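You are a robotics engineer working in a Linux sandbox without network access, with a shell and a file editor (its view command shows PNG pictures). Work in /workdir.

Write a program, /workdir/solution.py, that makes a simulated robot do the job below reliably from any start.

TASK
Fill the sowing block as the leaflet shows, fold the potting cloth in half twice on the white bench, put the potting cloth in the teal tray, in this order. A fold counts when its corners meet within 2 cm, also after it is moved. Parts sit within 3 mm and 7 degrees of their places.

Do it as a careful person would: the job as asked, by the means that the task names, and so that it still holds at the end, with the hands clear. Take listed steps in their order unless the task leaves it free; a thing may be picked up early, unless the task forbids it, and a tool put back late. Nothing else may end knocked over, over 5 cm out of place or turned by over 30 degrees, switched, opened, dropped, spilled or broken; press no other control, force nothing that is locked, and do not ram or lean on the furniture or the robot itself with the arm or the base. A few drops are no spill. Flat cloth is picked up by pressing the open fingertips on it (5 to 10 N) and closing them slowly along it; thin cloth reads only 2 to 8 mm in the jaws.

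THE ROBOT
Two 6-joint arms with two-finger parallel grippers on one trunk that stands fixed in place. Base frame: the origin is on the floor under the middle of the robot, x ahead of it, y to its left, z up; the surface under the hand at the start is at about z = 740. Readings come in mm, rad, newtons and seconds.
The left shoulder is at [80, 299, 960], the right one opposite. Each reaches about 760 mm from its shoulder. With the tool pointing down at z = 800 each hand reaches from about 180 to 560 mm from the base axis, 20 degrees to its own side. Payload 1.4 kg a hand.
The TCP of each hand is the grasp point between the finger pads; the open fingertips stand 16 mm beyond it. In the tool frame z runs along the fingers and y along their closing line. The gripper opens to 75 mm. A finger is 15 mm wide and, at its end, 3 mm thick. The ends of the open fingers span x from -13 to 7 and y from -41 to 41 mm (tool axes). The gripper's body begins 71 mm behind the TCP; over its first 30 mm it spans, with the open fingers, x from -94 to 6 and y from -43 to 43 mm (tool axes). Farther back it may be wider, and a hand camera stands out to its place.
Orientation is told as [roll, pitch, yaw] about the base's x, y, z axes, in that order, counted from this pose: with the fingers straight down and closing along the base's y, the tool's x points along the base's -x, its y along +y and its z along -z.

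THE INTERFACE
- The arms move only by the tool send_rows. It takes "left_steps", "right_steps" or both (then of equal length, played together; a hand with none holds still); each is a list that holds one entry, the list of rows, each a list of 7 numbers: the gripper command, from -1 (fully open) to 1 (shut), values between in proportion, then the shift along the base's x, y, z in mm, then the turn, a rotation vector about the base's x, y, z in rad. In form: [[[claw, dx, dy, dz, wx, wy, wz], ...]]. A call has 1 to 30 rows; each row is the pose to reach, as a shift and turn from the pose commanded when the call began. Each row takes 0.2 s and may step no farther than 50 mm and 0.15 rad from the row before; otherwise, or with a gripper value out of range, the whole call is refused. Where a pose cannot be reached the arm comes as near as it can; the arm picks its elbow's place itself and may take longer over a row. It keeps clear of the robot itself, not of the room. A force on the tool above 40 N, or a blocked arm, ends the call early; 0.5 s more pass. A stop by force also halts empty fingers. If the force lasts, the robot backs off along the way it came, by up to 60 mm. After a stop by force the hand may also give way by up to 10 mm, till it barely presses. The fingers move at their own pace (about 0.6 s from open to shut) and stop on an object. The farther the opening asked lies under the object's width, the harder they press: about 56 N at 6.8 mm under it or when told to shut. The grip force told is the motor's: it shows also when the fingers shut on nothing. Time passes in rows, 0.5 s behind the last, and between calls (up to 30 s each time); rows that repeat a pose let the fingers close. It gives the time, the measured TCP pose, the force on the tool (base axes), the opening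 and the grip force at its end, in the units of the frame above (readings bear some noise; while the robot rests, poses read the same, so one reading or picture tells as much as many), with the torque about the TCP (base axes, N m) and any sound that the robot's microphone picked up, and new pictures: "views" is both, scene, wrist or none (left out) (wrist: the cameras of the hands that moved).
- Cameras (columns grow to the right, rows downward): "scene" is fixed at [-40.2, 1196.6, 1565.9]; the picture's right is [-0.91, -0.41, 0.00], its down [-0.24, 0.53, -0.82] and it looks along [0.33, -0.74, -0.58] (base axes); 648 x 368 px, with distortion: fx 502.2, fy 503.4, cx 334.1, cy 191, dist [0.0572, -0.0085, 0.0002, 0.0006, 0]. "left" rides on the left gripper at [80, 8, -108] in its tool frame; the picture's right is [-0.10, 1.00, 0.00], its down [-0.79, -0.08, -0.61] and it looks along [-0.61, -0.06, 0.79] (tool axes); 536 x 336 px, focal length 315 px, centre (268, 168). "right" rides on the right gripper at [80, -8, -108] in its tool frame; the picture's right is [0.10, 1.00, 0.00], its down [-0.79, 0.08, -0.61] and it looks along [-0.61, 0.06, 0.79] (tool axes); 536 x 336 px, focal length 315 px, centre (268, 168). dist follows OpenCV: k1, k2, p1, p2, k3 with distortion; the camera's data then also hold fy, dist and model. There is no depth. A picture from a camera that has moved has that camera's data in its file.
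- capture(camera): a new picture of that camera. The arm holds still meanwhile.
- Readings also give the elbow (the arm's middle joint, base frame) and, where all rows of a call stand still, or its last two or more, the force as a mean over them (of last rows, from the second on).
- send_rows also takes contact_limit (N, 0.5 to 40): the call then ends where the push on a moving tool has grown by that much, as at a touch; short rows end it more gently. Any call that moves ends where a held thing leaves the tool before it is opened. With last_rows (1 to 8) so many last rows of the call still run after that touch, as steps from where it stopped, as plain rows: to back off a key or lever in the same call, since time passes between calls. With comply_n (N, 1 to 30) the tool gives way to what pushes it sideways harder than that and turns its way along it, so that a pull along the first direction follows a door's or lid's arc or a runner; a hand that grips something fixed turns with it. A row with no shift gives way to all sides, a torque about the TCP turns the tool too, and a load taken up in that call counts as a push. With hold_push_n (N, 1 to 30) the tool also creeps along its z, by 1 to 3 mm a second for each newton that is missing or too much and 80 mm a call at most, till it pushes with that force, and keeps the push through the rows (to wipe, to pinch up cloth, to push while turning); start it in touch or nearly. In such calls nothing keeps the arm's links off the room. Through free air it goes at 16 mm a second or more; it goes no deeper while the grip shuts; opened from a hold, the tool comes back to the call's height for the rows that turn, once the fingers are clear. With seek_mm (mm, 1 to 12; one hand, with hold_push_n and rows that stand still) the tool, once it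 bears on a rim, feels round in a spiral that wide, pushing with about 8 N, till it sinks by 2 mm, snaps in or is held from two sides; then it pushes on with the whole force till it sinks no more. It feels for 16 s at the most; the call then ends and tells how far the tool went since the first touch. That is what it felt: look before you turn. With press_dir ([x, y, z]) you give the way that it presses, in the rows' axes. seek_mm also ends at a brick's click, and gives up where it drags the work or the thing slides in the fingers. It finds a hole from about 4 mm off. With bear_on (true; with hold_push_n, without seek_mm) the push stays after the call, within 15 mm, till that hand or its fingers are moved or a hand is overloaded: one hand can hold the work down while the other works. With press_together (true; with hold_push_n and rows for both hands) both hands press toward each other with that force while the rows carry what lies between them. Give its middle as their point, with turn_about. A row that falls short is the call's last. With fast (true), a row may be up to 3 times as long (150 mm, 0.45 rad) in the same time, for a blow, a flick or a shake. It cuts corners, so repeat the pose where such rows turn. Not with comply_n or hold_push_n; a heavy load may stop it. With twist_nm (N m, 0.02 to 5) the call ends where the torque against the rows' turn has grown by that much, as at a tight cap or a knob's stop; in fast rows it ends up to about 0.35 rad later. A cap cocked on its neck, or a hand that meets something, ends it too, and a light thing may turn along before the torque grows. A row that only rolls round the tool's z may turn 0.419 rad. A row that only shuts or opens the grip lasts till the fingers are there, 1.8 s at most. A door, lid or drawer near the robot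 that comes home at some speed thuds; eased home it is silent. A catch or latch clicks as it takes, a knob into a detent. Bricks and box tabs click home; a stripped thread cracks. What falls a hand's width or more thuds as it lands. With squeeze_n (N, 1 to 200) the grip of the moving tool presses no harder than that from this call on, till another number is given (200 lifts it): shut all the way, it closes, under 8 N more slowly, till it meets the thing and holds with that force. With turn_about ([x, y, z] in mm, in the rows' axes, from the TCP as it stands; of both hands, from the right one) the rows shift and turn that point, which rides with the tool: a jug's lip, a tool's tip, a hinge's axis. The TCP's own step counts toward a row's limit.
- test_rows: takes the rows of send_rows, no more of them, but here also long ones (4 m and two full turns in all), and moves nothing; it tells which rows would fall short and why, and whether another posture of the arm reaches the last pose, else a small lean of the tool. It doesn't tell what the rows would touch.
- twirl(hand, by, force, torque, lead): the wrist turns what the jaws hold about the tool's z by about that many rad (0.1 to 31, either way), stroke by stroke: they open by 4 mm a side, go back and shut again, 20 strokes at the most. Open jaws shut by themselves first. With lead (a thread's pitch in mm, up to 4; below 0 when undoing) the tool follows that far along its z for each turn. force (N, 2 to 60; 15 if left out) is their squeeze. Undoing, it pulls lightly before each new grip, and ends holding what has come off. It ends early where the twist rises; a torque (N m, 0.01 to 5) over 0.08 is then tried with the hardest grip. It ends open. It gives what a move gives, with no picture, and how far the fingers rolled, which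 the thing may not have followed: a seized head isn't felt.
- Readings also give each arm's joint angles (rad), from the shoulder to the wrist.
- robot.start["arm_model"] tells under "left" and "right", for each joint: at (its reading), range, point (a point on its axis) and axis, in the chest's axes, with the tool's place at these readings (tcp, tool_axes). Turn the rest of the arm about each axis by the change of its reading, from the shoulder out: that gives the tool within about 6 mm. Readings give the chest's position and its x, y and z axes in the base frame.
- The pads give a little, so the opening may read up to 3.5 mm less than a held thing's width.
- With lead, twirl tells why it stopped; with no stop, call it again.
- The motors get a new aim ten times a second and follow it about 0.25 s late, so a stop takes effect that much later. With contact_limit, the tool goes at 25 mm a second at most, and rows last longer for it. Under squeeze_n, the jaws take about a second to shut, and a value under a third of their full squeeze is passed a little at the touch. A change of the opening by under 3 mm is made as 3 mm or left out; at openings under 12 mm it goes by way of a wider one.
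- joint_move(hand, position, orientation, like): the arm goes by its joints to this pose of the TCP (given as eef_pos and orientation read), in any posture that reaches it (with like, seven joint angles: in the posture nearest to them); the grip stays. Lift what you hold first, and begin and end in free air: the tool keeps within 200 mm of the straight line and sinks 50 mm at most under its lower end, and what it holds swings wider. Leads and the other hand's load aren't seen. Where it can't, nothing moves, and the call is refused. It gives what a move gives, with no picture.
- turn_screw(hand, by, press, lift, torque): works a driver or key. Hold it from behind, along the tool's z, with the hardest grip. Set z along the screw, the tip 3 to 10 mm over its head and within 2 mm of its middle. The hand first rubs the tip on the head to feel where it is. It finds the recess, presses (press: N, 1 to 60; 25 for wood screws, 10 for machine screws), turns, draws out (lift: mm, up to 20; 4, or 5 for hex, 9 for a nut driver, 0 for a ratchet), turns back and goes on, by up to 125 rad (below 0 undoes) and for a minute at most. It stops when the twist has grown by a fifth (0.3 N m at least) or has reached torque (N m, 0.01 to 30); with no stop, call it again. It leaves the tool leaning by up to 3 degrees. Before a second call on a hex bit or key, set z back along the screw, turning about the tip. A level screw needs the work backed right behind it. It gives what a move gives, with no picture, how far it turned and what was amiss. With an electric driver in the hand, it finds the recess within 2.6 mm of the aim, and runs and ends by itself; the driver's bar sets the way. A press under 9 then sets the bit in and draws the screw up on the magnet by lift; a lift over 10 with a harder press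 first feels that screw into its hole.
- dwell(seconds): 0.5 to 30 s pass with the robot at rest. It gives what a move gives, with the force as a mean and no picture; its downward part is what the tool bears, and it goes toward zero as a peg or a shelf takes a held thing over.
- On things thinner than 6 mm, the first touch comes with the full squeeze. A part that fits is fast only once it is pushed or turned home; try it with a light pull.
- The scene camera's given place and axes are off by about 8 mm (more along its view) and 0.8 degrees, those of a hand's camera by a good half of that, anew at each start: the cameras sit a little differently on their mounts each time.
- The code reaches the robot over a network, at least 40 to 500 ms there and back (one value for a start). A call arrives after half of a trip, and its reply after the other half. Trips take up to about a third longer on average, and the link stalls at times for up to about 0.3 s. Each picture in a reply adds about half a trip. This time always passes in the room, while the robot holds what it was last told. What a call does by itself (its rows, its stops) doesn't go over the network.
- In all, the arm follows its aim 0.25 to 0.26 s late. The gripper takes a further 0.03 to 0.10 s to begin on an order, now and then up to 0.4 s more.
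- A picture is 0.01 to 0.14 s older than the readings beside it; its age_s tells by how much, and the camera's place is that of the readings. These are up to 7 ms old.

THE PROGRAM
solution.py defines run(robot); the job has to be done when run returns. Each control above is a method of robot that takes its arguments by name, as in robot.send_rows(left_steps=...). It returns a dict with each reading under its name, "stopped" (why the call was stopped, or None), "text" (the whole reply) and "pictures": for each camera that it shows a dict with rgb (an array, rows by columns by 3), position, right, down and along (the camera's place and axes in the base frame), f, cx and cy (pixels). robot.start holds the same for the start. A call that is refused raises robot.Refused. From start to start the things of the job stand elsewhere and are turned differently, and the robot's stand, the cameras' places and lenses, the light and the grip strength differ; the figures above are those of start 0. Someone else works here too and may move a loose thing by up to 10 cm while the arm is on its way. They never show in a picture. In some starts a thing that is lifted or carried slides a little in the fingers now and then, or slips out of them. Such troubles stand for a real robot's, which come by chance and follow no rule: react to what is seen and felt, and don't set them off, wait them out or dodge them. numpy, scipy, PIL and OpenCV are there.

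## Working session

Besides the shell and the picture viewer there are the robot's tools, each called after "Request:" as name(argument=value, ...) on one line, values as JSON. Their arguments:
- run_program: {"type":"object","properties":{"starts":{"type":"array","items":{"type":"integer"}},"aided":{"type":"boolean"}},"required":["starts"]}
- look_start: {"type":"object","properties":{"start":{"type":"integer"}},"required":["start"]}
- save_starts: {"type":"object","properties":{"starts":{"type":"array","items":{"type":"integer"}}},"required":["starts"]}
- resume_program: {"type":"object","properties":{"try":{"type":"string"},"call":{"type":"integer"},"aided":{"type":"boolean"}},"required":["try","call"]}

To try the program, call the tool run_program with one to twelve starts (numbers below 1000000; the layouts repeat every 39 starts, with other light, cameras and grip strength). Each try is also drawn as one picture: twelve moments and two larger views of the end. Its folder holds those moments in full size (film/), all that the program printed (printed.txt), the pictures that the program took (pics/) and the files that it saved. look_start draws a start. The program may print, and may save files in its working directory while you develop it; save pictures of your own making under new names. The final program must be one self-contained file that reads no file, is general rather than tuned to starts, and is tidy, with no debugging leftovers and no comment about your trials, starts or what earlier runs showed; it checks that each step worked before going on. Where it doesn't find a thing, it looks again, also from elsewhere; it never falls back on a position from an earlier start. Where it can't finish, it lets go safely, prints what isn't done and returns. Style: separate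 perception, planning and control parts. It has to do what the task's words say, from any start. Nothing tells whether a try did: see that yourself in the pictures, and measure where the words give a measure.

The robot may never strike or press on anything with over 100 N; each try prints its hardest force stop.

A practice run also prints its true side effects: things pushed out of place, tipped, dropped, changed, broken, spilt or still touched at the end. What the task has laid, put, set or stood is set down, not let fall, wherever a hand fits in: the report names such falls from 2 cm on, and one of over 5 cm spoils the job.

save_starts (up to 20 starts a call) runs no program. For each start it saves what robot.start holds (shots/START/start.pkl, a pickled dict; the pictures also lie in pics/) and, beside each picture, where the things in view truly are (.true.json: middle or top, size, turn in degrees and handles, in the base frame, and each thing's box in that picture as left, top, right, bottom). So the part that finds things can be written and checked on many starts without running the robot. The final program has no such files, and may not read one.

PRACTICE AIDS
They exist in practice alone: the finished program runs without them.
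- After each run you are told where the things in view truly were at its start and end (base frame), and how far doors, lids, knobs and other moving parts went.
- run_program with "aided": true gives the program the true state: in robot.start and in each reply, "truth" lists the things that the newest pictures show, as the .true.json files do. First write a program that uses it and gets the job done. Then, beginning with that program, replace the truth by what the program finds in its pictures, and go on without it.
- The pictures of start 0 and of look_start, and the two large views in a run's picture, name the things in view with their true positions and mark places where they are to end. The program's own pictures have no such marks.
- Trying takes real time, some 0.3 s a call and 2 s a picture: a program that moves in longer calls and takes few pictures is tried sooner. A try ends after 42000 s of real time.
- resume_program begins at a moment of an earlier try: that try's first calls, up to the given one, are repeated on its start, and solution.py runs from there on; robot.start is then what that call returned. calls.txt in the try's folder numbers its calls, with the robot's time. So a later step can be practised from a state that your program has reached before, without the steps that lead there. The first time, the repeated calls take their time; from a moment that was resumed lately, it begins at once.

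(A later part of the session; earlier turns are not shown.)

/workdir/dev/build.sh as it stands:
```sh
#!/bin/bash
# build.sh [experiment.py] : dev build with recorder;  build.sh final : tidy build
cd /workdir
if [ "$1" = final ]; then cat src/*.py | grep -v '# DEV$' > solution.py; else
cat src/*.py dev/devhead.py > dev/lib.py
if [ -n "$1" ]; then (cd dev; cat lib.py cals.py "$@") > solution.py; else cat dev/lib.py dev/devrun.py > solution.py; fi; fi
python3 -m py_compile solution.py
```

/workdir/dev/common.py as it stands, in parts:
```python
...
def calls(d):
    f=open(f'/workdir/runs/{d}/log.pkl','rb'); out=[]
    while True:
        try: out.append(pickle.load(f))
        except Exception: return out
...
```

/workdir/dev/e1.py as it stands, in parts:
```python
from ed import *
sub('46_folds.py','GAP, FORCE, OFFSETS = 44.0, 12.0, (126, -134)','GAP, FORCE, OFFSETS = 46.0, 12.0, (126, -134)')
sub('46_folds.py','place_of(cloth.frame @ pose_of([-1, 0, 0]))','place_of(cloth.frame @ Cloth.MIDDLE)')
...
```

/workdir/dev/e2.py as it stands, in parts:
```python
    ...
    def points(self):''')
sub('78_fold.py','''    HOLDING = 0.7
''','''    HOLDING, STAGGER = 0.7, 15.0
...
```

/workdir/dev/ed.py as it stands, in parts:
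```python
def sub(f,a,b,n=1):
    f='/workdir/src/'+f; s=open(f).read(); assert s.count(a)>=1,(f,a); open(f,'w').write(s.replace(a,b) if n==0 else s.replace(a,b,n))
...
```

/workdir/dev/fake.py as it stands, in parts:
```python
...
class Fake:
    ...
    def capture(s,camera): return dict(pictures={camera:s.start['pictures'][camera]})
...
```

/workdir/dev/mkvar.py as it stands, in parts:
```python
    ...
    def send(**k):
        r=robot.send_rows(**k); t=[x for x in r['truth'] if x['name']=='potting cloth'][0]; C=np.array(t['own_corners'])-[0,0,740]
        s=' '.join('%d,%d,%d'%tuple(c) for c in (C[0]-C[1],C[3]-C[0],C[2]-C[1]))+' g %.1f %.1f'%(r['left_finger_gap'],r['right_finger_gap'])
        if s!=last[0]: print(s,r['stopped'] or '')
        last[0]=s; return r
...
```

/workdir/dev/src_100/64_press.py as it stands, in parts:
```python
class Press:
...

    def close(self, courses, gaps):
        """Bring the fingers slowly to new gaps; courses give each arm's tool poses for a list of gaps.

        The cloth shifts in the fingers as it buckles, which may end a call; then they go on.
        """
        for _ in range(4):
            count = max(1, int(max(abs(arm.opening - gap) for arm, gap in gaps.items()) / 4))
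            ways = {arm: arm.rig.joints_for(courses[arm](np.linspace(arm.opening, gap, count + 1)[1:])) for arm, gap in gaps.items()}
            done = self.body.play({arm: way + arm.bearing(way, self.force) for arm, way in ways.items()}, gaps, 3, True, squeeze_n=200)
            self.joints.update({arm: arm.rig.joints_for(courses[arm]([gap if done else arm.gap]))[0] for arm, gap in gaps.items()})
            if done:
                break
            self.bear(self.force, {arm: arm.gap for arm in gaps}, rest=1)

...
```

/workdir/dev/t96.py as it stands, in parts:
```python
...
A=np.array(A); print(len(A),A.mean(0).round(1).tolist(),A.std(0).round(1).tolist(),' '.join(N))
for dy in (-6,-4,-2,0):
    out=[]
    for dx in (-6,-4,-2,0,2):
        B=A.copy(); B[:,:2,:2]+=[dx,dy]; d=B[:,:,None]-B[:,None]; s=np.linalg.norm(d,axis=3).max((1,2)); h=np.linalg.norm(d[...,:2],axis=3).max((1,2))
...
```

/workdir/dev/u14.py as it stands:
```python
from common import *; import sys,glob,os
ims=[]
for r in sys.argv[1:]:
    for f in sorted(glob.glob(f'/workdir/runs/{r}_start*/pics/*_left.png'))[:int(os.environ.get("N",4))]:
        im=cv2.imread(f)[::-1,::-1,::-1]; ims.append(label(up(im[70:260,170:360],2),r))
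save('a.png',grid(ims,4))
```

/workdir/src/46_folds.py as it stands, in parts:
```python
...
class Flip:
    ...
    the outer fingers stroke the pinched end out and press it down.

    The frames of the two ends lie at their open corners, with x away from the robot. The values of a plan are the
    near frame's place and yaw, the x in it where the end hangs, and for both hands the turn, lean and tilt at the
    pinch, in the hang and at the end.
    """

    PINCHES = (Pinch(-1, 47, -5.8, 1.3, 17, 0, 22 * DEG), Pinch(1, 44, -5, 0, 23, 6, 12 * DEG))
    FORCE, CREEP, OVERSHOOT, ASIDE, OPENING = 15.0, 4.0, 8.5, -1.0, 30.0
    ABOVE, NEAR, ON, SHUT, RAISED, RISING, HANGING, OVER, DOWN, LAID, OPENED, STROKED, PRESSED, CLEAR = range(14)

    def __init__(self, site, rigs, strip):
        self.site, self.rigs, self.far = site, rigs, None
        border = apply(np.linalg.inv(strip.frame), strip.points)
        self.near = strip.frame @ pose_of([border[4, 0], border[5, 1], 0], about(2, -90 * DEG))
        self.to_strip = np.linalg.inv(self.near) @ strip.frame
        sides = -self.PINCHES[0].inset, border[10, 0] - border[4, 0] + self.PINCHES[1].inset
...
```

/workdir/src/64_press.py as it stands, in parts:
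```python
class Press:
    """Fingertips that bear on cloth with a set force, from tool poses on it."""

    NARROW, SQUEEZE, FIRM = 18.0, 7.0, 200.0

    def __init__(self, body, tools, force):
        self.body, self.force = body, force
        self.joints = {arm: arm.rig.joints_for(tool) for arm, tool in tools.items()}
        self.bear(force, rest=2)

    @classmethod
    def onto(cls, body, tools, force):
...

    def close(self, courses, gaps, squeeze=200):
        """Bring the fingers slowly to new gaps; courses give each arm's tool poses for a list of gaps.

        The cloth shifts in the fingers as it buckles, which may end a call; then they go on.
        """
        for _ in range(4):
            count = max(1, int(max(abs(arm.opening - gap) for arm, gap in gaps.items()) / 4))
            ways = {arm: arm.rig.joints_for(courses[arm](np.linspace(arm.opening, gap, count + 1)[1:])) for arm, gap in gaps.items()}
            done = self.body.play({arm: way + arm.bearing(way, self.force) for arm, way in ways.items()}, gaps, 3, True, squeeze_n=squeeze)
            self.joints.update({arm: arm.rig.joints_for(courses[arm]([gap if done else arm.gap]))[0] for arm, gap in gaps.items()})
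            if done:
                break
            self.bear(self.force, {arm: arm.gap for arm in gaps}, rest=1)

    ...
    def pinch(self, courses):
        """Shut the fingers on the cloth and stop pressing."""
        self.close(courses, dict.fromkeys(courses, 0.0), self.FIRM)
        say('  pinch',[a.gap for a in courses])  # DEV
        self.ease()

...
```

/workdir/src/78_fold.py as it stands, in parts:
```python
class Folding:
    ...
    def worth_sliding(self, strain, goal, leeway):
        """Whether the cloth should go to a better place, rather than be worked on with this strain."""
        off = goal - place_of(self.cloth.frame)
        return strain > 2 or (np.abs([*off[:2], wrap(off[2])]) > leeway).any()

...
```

View /workdir/view/a.png

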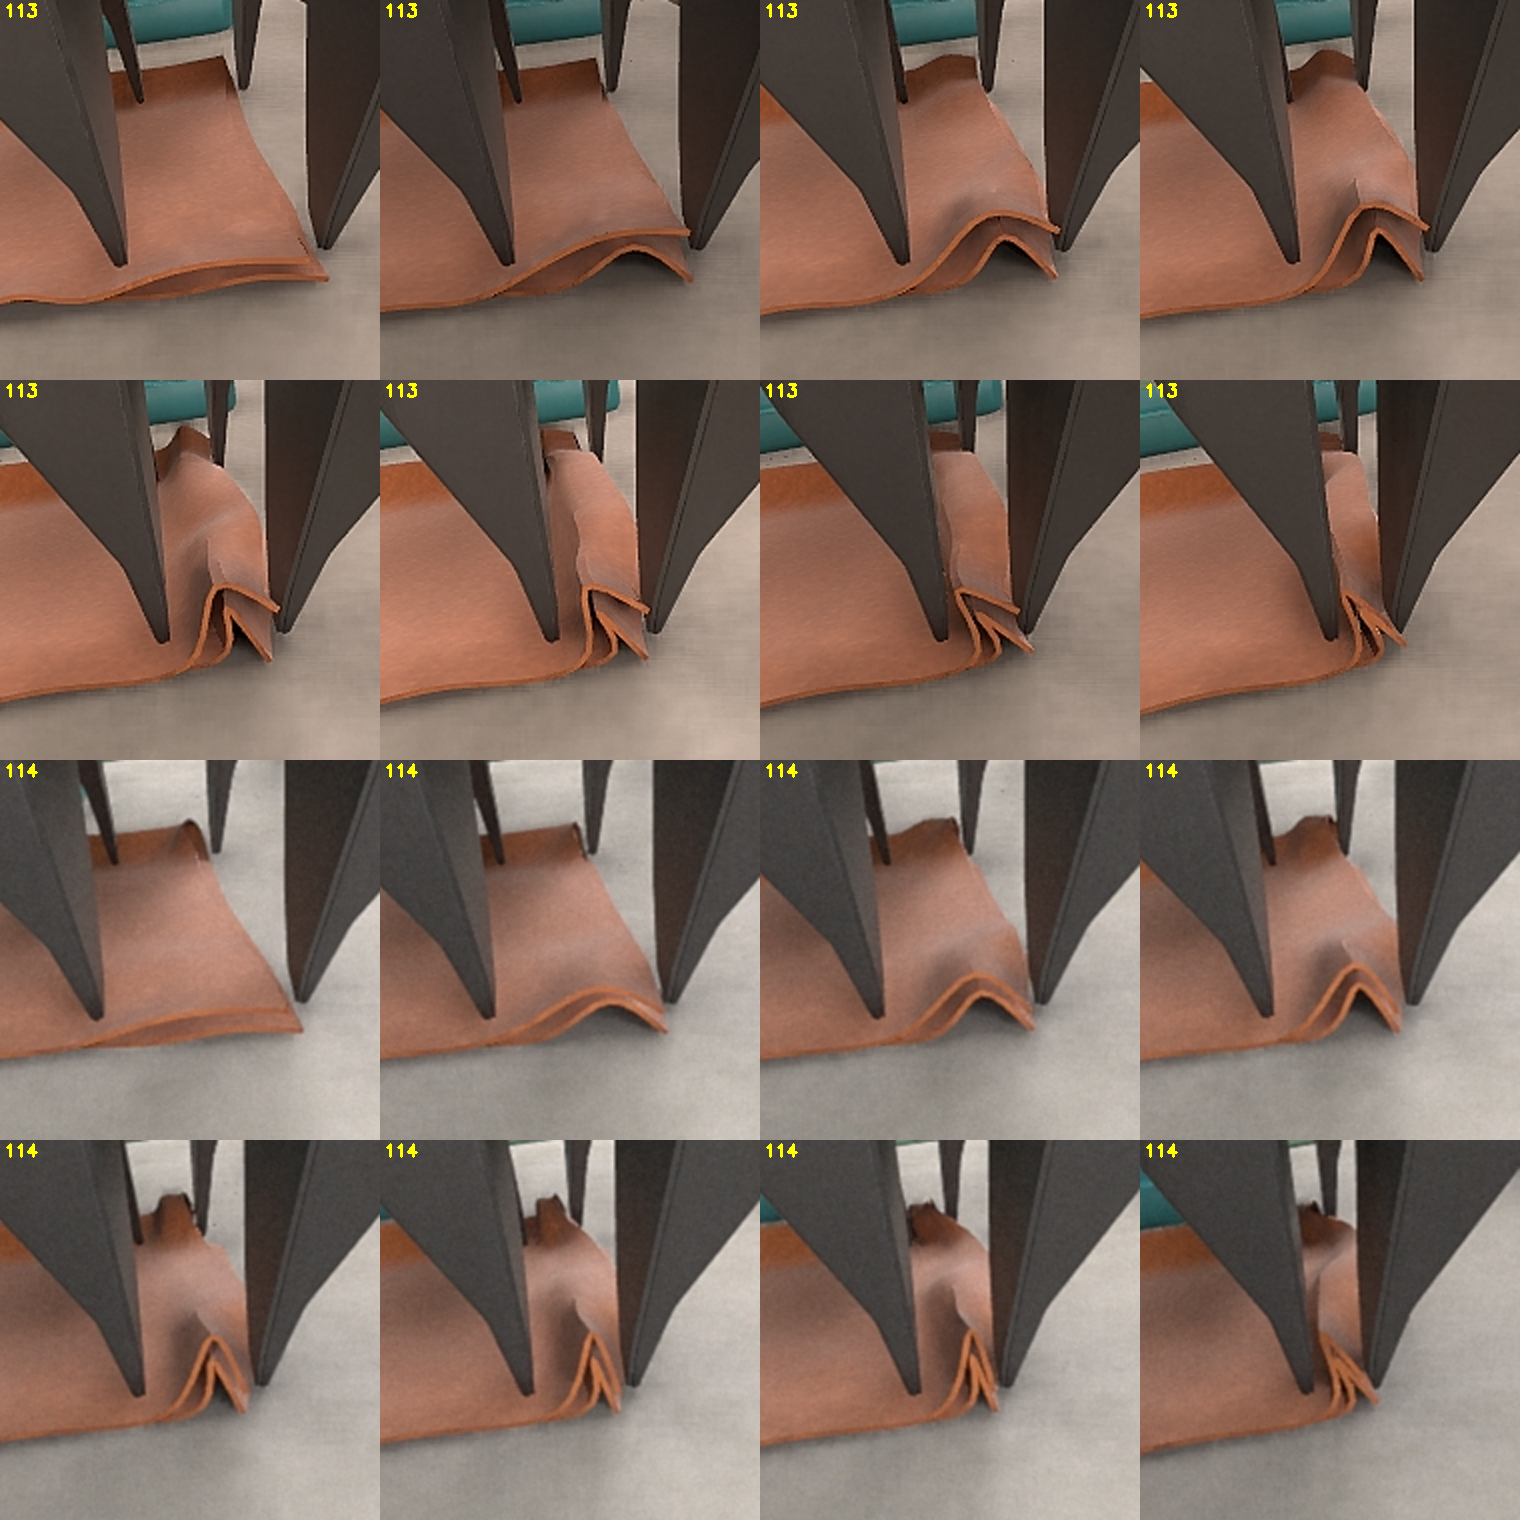

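```bash
cd /workdir/dev; cat > w7.py <<'E'
def variant(robot,send,calls):
    S=('left_steps','right_steps'); A={s:np.array(calls[0][s][0]) for s in S}; at=[None]
    go=lambda R,**k: send(views='none',**{s:[R[s].tolist()] for s in S},**k)
    still=lambda g,m=1,**k: go({s:np.array([[1-2*g/75,0,0,0,0,0,0]]*m) for s in S},**k)
    def rows(I):
        go({s:np.c_[A[s][I,0],A[s][I,1:]-(0 if at[0] is None else A[s][at[0],1:])] for s in S},squeeze_n=200); at[0]=I[-1]; robot.capture(camera='left')
    rows([0,1,2,3,4,5,5,5]); rows([4,3,2,1,1,1]); rows([2,3,4,5,6,7,7,7])
    e=next(i for i,k in enumerate(calls) if 'squeeze_n' not in k)
    go({s:np.c_[np.full(len(calls[e][s][0])+2,A[s][7,0]),np.array(calls[e][s][0]+calls[e][s][0][-1:]*2)[:,1:]] for s in S})
    still(0,4,squeeze_n=7); robot.capture(camera='left')
    still(0,2,squeeze_n=200)
    for k in calls[e+1:]: send(**k)
E
python3 mkvar.py w7.py 105_20:189 105_9:115 105_0:188
```

```text
105_start20 189 346.9 ['views', 'left_steps', 'right_steps', 'squeeze_n']
105_start9 115 225.5 ['views', 'left_steps', 'right_steps', 'squeeze_n']
105_start0 188 357.0 ['views', 'left_steps', 'right_steps', 'squeeze_n']
```

Request:
resume_program(try="105_start20", call=189, aided=true)

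```text
start 20: the program ran to its end; ended at 376 s after 19 calls; force stops 0; side effects: potting cloth is still touched; picture: runs/115_start20/film.png
truly, at the start (base frame, mm): sowing block middle [619.0, 312.0, 754.0], turned -78.0 degrees; red seed tube middle [405.0, 271.0, 769.0], turned 20.0 degrees; yellow seed tube middle [355.0, 178.0, 769.0], turned -127.0 degrees; blue seed tube middle [467.0, 542.0, 769.0], turned 150.0 degrees; green seed tube middle [284.0, 150.0, 769.0], turned -169.0 degrees; purple seed tube middle [311.0, 413.0, 769.0], turned 33.0 degrees; soil tamper middle [463.0, 188.0, 775.0], turned 32.0 degrees; dust blower middle [315.0, 355.0, 782.0], turned 109.0 degrees; leaf brush middle [493.0, 387.0, 781.0], turned 30.0 degrees; dropper bottle middle [475.0, 254.0, 780.0], turned -88.0 degrees; seedling dibber middle [342.0, 236.0, 784.0], turned -52.0 degrees; potting cloth middle [497.0, -42.0, 741.0], its own corners [[312.0, 116.0, 742.0], [331.0, -207.0, 741.0], [673.0, -193.0, 741.0], [654.0, 130.0, 741.0]], 100% lying open; white bench top [598.0, 0.0, 740.0], turned -90.0 degrees; teal tray top [443.0, -328.0, 744.0], turned -88.0 degrees; teal tray middle [443.0, -328.0, 752.0], turned -88.0 degrees
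truly, at the end (base frame, mm): sowing block middle [619.0, 312.0, 754.0], turned -78.0 degrees; red seed tube middle [405.0, 271.0, 769.0], turned 20.0 degrees; yellow seed tube middle [355.0, 178.0, 769.0], turned -127.0 degrees; blue seed tube middle [467.0, 542.0, 769.0], turned 150.0 degrees; green seed tube middle [283.0, 152.0, 769.0], turned -170.0 degrees; purple seed tube middle [311.0, 413.0, 769.0], turned 33.0 degrees; soil tamper middle [463.0, 188.0, 775.0], turned 32.0 degrees; dust blower middle [315.0, 355.0, 782.0], turned 109.0 degrees; leaf brush middle [493.0, 387.0, 781.0], turned 30.0 degrees; dropper bottle middle [475.0, 254.0, 780.0], turned -88.0 degrees; seedling dibber middle [342.0, 236.0, 784.0], turned -52.0 degrees; potting cloth middle [390.0, 3.0, 745.0], its own corners [[456.0, 85.0, 742.0], [459.0, 88.0, 740.0], [458.0, 94.0, 741.0], [465.0, 81.0, 742.0]], 27% lying open; white bench top [598.0, 0.0, 740.0], turned -90.0 degrees; teal tray top [443.0, -328.0, 744.0], turned -88.0 degrees; teal tray middle [443.0, -328.0, 752.0], turned -88.0 degrees; sowing leaflet middle [832.0, 300.0, 873.0], turned -90.0 degrees
-296,13,0 -3,-3,12 4,2,2 g 21.8 20.2 
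-303,15,0 1,-2,6 4,2,2 g 37.8 35.8 
-286,14,0 0,-2,8 4,2,2 g 11.8 12.0 
-288,14,4 0,-1,8 4,2,2 g 11.2 11.5 
-280,9,9 -1,2,7 1,6,1 g 6.4 5.9 
-279,9,10 -1,1,6 1,6,1 g 4.2 4.2 
-267,15,21 -1,1,6 0,7,1 g 4.2 4.2 
-213,-11,131 -1,1,7 0,6,1 g 4.2 4.2 
-123,-12,108 1,2,7 -1,6,1 g 3.9 4.2 
-77,-16,65 2,1,7 -1,6,1 g 3.9 4.2 
-37,-12,12 3,1,7 0,6,1 g 3.9 4.2 
-46,-9,20 3,-4,12 0,7,1 g 30.2 30.5 
-3,-4,12 4,-2,3 0,7,1 g 30.2 30.5 
-3,-3,2 9,-4,0 -1,6,1 g 30.2 30.5
```

Request:
resume_program(try="105_start0", call=188, aided=true)

```text
start 0: the program ran to its end; ended at 386 s after 19 calls; force stops 0; side effects: potting cloth is still touched; picture: runs/116_start0/film.png
truly, at the start (base frame, mm): sowing block middle [530.0, 283.0, 754.0], turned -99.0 degrees; red seed tube middle [191.0, 462.0, 769.0], turned -167.0 degrees; yellow seed tube middle [397.0, 317.0, 769.0], turned -154.0 degrees; blue seed tube middle [355.0, 449.0, 769.0], turned -170.0 degrees; green seed tube middle [283.0, 448.0, 769.0], turned 57.0 degrees; purple seed tube middle [215.0, 168.0, 769.0], turned -139.0 degrees; soil tamper middle [362.0, 390.0, 775.0], turned -76.0 degrees; dust blower middle [307.0, 318.0, 782.0], turned -17.0 degrees; leaf brush middle [243.0, 263.0, 781.0], turned 118.0 degrees; dropper bottle middle [183.0, 348.0, 780.0], turned -24.0 degrees; seedling dibber middle [330.0, 560.0, 784.0], turned -169.0 degrees; potting cloth middle [420.0, -24.0, 741.0], its own corners [[226.0, 123.0, 742.0], [262.0, -198.0, 741.0], [603.0, -166.0, 741.0], [563.0, 148.0, 756.0]], 100% lying open; white bench top [498.0, 0.0, 740.0], turned -90.0 degrees
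truly, at the end (base frame, mm): sowing block middle [530.0, 283.0, 754.0], turned -99.0 degrees; red seed tube middle [191.0, 462.0, 769.0], turned -167.0 degrees; yellow seed tube middle [397.0, 317.0, 769.0], turned -154.0 degrees; blue seed tube middle [355.0, 449.0, 769.0], turned -170.0 degrees; green seed tube middle [283.0, 448.0, 769.0], turned 57.0 degrees; purple seed tube middle [215.0, 168.0, 769.0], turned -139.0 degrees; soil tamper middle [362.0, 390.0, 775.0], turned -76.0 degrees; dust blower middle [307.0, 318.0, 782.0], turned -17.0 degrees; leaf brush middle [243.0, 263.0, 781.0], turned 118.0 degrees; dropper bottle middle [183.0, 348.0, 780.0], turned -24.0 degrees; seedling dibber middle [330.0, 560.0, 784.0], turned -169.0 degrees; potting cloth middle [370.0, -114.0, 745.0], its own corners [[426.0, -26.0, 742.0], [448.0, -39.0, 741.0], [438.0, -26.0, 740.0], [442.0, -27.0, 747.0]], 27% lying open; teal tray top [461.0, -373.0, 744.0], turned -58.0 degrees; teal tray middle [461.0, -373.0, 752.0], turned -58.0 degrees; potted blunt-leaved haworthia middle [778.0, -340.0, 778.0], turned -95.0 degrees; potted olive haworthia middle [763.0, -435.0, 787.0], turned -88.0 degrees
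-294,6,0 0,2,2 0,4,1 g 19.6 19.0 
-294,6,0 -12,3,8 0,4,1 g 38.3 36.3 
-286,5,0 1,2,7 0,4,1 g 12.5 12.4 
-290,4,3 -2,2,8 0,4,1 g 11.3 12.2 
-285,-2,7 0,2,7 -9,14,0 g 4.9 12.2 
-284,-2,7 -1,2,7 -9,14,0 g 3.6 8.0 
-267,0,22 -1,2,7 -9,13,0 g 3.5 7.8 
-215,-8,130 0,1,8 -10,13,0 g 3.6 7.8 
-123,-11,108 2,2,7 -10,13,0 g 3.6 7.8 
-85,-4,65 2,2,7 -10,13,0 g 3.6 7.7 
-48,3,13 2,3,7 -9,13,0 g 3.6 7.7 
-54,4,19 1,-2,6 -9,13,0 g 30.4 29.9 
-18,11,9 8,0,8 -9,13,1 g 30.4 29.9 
-22,13,1 16,-1,5 -10,13,-1 g 30.4 29.7
```

```bash
cd /workdir/dev; paste ../runs/115_start20/printed.txt ../runs/116_start0/printed.txt | cut -c1-140; python3 u14.py 115 116
```

```text
-296,13,0 -3,-3,12 4,2,2 g 21.8 20.2 	-294,6,0 0,2,2 0,4,1 g 19.6 19.0 
-303,15,0 1,-2,6 4,2,2 g 37.8 35.8 	-294,6,0 -12,3,8 0,4,1 g 38.3 36.3 
-286,14,0 0,-2,8 4,2,2 g 11.8 12.0 	-286,5,0 1,2,7 0,4,1 g 12.5 12.4 
-288,14,4 0,-1,8 4,2,2 g 11.2 11.5 	-290,4,3 -2,2,8 0,4,1 g 11.3 12.2 
-280,9,9 -1,2,7 1,6,1 g 6.4 5.9 	-285,-2,7 0,2,7 -9,14,0 g 4.9 12.2 
-279,9,10 -1,1,6 1,6,1 g 4.2 4.2 	-284,-2,7 -1,2,7 -9,14,0 g 3.6 8.0 
-267,15,21 -1,1,6 0,7,1 g 4.2 4.2 	-267,0,22 -1,2,7 -9,13,0 g 3.5 7.8 
-213,-11,131 -1,1,7 0,6,1 g 4.2 4.2 	-215,-8,130 0,1,8 -10,13,0 g 3.6 7.8 
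-123,-12,108 1,2,7 -1,6,1 g 3.9 4.2 	-123,-11,108 2,2,7 -10,13,0 g 3.6 7.8 
-77,-16,65 2,1,7 -1,6,1 g 3.9 4.2 	-85,-4,65 2,2,7 -10,13,0 g 3.6 7.7 
-37,-12,12 3,1,7 0,6,1 g 3.9 4.2 	-48,3,13 2,3,7 -9,13,0 g 3.6 7.7 
-46,-9,20 3,-4,12 0,7,1 g 30.2 30.5 	-54,4,19 1,-2,6 -9,13,0 g 30.4 29.9 
-3,-4,12 4,-2,3 0,7,1 g 30.2 30.5 	-18,11,9 8,0,8 -9,13,1 g 30.4 29.9 
-3,-3,2 9,-4,0 -1,6,1 g 30.2 30.5 	-22,13,1 16,-1,5 -10,13,-1 g 30.4 29.7 
```

View /workdir/view/a.png

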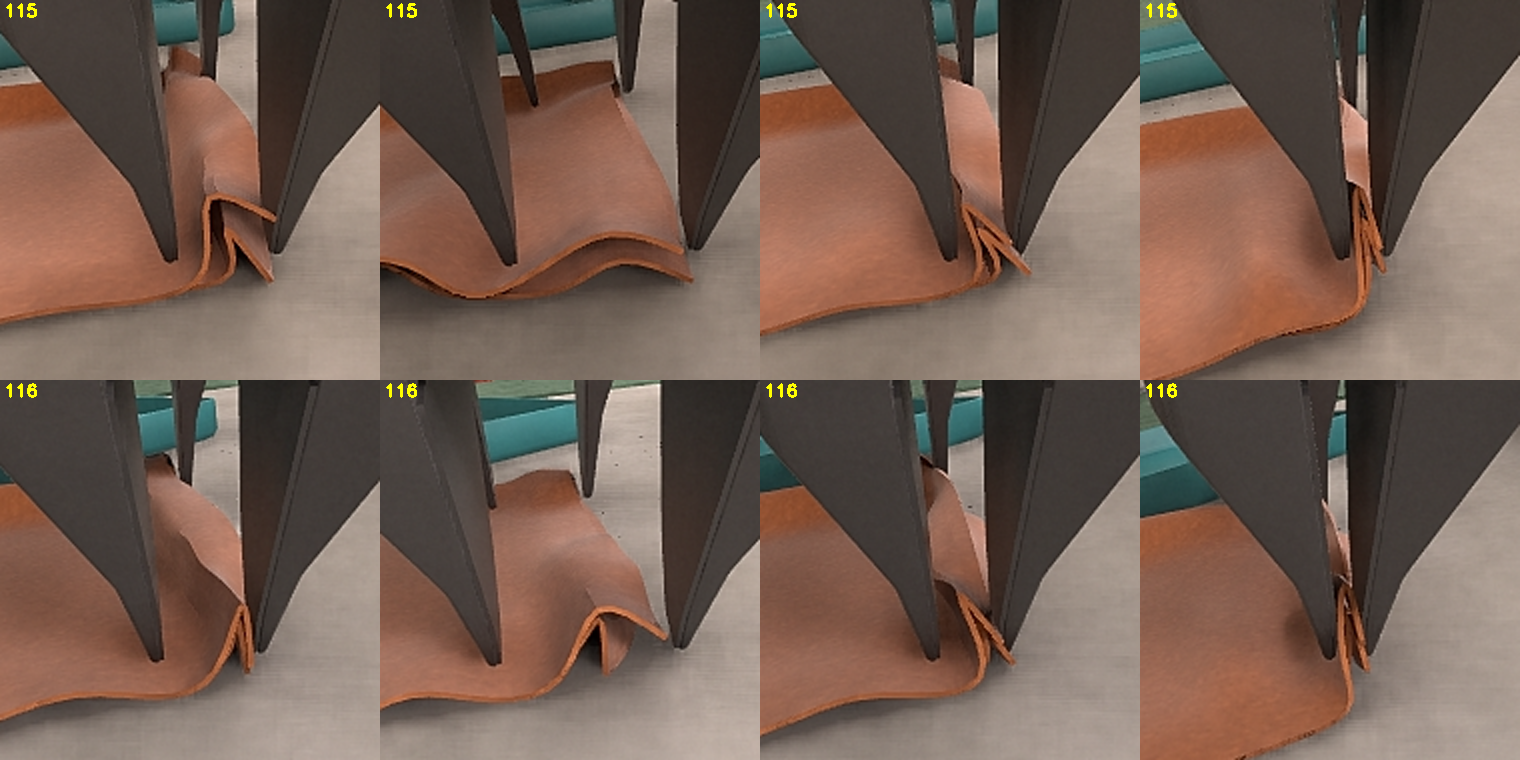

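```bash
cd /workdir/dev; python3 sp.py 105 fold,tray,patted | cut -c1-220; python3 u12.py 105 2>&1 | cut -c1-170 | tail -24
```

```text
0    g3.8/3.3 | fold 21/17 -6,-8,15 8,-9,17 7,-16,0 | G2.5 | tray 40/38 -25,6,13 5,-8,16 6,-17,0 | patted 40/38 8,-24,11 2,12,11 11,14,0
1    g5.8/4.3 | fold 21/14 0,-6,18 9,-11,14 -2,-3,-2 | G2.5 | tray 20/13 2,-2,16 6,-10,13 -3,-1,-2 | patted 19/15 0,6,13 6,11,10 2,-3,-2
5    g5.0/5.8 | fold 15/9 -5,-8,12 0,-8,9 -5,-3,-2 | G2.5 | tray 14/8 -1,-4,12 3,-6,9 -5,-4,-2 | patted 14/8 4,-2,11 6,2,9 2,-5,-2
6    
7    g3.2/10.5 | fold 14/12 6,-8,9 8,-7,5 -4,-5,-1 | G3.0 | tray 24/23 11,-3,8 18,-9,4 -4,-4,-2 | patted 24/23 4,11,8 10,18,5 4,-4,-2
9    g3.9/3.1 | fold 15/10 1,-5,9 3,-10,9 -4,-2,-2 | G3.4 | tray 16/11 1,-2,10 4,-9,9 -5,-2,-2 | patted 16/12 2,2,9 10,3,9 1,-5,-2
10   g3.6/2.7 | fold 23/17 -1,-9,19 10,-13,13 -3,-2,-2 | G2.1 | tray 24/18 2,-6,18 10,-13,13 -4,-1,-2 | patted 23/19 6,7,14 12,12,11 1,-4,-2
14   g3.7/3.4 | fold 27/20 2,-20,17 9,-14,13 0,-1,-2 | G1.7 | tray 24/17 -2,-4,16 10,-13,14 -2,0,-2 | patted 23/19 5,1,14 9,15,11 1,-2,-2
15   g2.8/8.4 | fold 16/10 -1,-5,13 3,-8,5 -4,-1,-2 | G3.5 | tray 17/11 1,-1,14 4,-7,4 -5,-1,-2 | patted 16/11 2,1,12 8,0,4 -2,-5,-2
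18   g7.0/7.5 | fold 15/6 -4,-5,13 0,-5,10 -5,-3,-2 | G2.5 | tray 18/9 -1,2,15 3,-2,10 -6,-1,-2 | patted 16/9 -1,2,12 3,2,9 -1,-6,-2
20   g4.8/11.2 | fold 32/32 5,-8,8 14,-20,9 17,-27,0 | G3.1 | tray 38/37 16,-6,10 31,-21,9 18,-26,0 | patted 40/38 4,17,8 16,35,10 23,23,0
21   g4.1/4.4 | fold 14/7 -1,-2,11 1,-7,10 -4,-3,-2 | G3.7 | tray 15/8 1,0,11 3,-5,10 -5,-3,-2 | patted 15/8 1,1,11 6,0,10 0,-6,-2
Traceback (most recent call last):
  File "/workdir/dev/u12.py", line 6, in <module>
    log=open(d+'/log.txt').read(); c=pickle.load(open(d+'/cal.pkl','rb')); L=calls(os.path.basename(d)); rig=Rig(c['start'],'right'); rig.errors=c['rigs']['right'][0]
                                                                                                                 ~^^^^^^^^^
KeyError: 'start'
```

```bash
cd /workdir/dev; sed -i 's/for dx in (-6,-4,-2,0,2)/for dx in (-10,-8,-6,-4,-2)/; s/for dy in (-6,-4,-2,0)/for dy in (-4,-2,0,2)/' t96.py; python3 t96.py 095,096,100 | cut -c1-200; python3 sp.py 096,100 fold,tray | cut -c1-150
```

```text
28 [[-0.8, 4.6, 11.0], [4.0, -5.1, 9.7], [-2.9, -3.2, -1.8], [0.0, 0.0, 0.0]] [[6.4, 4.1, 2.3], [5.7, 2.5, 2.3], [2.9, 3.8, 0.5], [0.0, 0.0, 0.0]] 10>10 12>10 12>11 14>12 16>12 12>11 13>12 13>10 10>8 
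dy -4 dx-10: 18.7 7,6/4 | dx-8: 17.9 6,6/3 | dx-6: 17.6 6,6/3 | dx-4: 17.6 6,5/3 | dx-2: 17.8 5,5/3
dy -2 dx-10: 18.6 6,6/3 | dx-8: 17.9 6,6/3 | dx-6: 17.5 6,6/3 | dx-4: 17.4 6,6/3 | dx-2: 17.6 6,6/3
dy 0 dx-10: 19.0 8,6/4 | dx-8: 18.2 6,6/3 | dx-6: 17.8 6,6/3 | dx-4: 17.7 6,6/3 | dx-2: 17.8 6,6/3
dy 2 dx-10: 19.7 11,8/4 | dx-8: 19.0 9,6/4 | dx-6: 18.6 6,6/3 | dx-4: 18.4 6,6/3 | dx-2: 18.5 7,6/3
```

```bash
cd /workdir/dev; cat ed.py; PYTHONPATH=. python3 - <<'E'
from ed import *
sub('46_folds.py','15.0, 4.0, 8.5, -1.0, 30.0','15.0, 4.0, 4.0, 0.5, 30.0')
sub('78_fold.py','return strain > 2 or','return strain > 2.5 or')
sub('64_press.py','NARROW, SQUEEZE, FIRM = 18.0, 7.0, 200.0','NARROW, SQUEEZE, CREASING = 18.0, 7.0, (22.0, 38.0)')
sub('64_press.py','''        """Shut the fingers on the cloth and stop pressing."""
        self.close(courses, dict.fromkeys(courses, 0.0), self.FIRM)
''','''        """Shut the fingers on the cloth's hems and stop pressing.

        A hem may catch high on a finger and jam crosswise; once it is creased and let go, it drops.
        """
        for gap in (*self.CREASING, 0.0):
            self.close(courses, dict.fromkeys(courses, gap))
''')
sub('64_press.py','def close(self, courses, gaps, squeeze=200):','def close(self, courses, gaps):')
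sub('64_press.py','squeeze_n=squeeze','squeeze_n=200')
E
cat u10.py | cut -c1-240; echo "" > devrun.py; ./build.sh; time python3 u10.py 0 6 15 0 20
```

```text
def sub(f,a,b,n=1):
    f='/workdir/src/'+f; s=open(f).read(); assert s.count(a)>=1,(f,a); open(f,'w').write(s.replace(a,b) if n==0 else s.replace(a,b,n))
def between(f,a,b,new):
    """replace from the start of a up to (not including) b; b None = end"""
    f='/workdir/src/'+f; s=open(f).read(); i=s.index(a); j=len(s) if b is None else s.index(b,i+1); open(f,'w').write(s[:i]+new+s[j:])
from u8 import *
import time
for n in sorted(D)[int(sys.argv[1])::2]:
  if len(sys.argv)>2 and str(n) not in sys.argv[2].split(','): continue
  d=D[n]; site=Site(d['edge'],d['block'],d['tray'])
  for dy in (-10,10):
    c=Trace(Cloth.STRIP,shifted(d['strip'],[0,dy,0]),np.zeros(20)); goal=d['goal']; leeway=[12,12,5*DEG]; out=f"{n} from {I(place_of(c.frame)[:2])} goal {I(goal[:2])}"; t=time.time()
    for k in range(3):
        s,strain=best_slide(site,rigs,c,goal,leeway); v=s.values; b=s.buckling(v[None])[0]
        out+=f" | {'LR'[rigs.index(s.rig)]} {strain:.1f} {I(v[[0,1,2,5,6]]/[1,1,DEG,1,1])} b {b[0]:.1f} {b[1]:.1f} tw {I(25*s.dislikes(v[None])[0,0])} d {I((heading(v[:2]-s.place[:2])-(v[2]+s.place[2])/2)/DEG)}"
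        c=Trace(Cloth.STRIP,frame_at(v,v[2]),np.zeros(20))
        if v[2]>70*DEG: break
    if k or s.rig is rigs[0] or b.max()>0.1 or np.linalg.norm(v[:2]-goal[:2])>70: print(out,'%ds'%(time.time()-t),flush=True)
6 from 379 -32 goal 486 -129 | L 1.1 343 -117 94 -12 105 b -1.6 1.1 tw 47 d -159 2s
6 from 379 -12 goal 486 -129 | R 0.1 425 -8 -2 43 4 b -4.5 -0.9 tw -1 d 7 | R 1.0 489 -126 89 -39 -17 b 0.2 0.2 tw 42 d -105 12s
real	0m15.277s
user	0m15.370s
sys	0m0.060s
```

```bash
cd /workdir/dev; cat y1.py | cut -c1-200; ./build.sh y1.py; cp -r ../src src_116
```

```text
ints=lambda a:' '.join('%d'%round(v) if v==v else '-' for v in np.ravel(a))
_run=run
def run(robot):
    global SHOT
    LIMIT[0]=3500; robot=Recorder(robot); T=robot.T; box=[]; init=Folding.__init__
    def keep(s,w): init(s,w); box.append(s)
    Folding.__init__=keep
    def shot(tag):
        F=box[0]; W=F.workplace; n=_CLOCK[0]
        if tag=='start': pickle.dump(dict(start=robot.start,block=W.block,rigs={a.side:(a.rig.errors,a.rig.mount) for a in W.body.arms}),open('cal.pkl','wb'))
        if 'potting cloth' not in T: return say('SHOT-',tag,n,'g',W.left.gap,W.right.gap)
        if tag in('setback','fold','patted'): robot.capture(camera='scene')
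        t=T['potting cloth']; C=np.array(t['own_corners'])
        say('SHOT',tag,n,' '.join('%d,%d,%d'%tuple(c-[0,0,740]) for c in C),'top',int(t['top_z']-740),'g',W.left.gap,W.right.gap)
        if tag in('start','slid','fold','tray'):
            c=F.cloth; D=apply(np.linalg.inv(c.frame),C)[:,:2]; kind={Cloth.OPEN:'O',Cloth.STRIP:'S',Cloth.PACKET:'P'}[c.outline]
            d=lambda i,j:np.linalg.norm(C[i]-C[j]); sp=0 if kind=='O' else max(d(0,3),d(1,2)) if kind=='S' else max(d(i,j) for i in range(4) for j in range(4))
            say('RESULT',kind,tag,round(sp),'at',ints(place_of(c.frame)/[1,1,DEG]),'|',' '.join('%d,%d'%tuple(np.round(p)) for p in D)); say('OFFS',kind,' | '.join(map(ints,c.offsets.reshape(4,5))))
    SHOT=shot; _run(robot); say('END')
```

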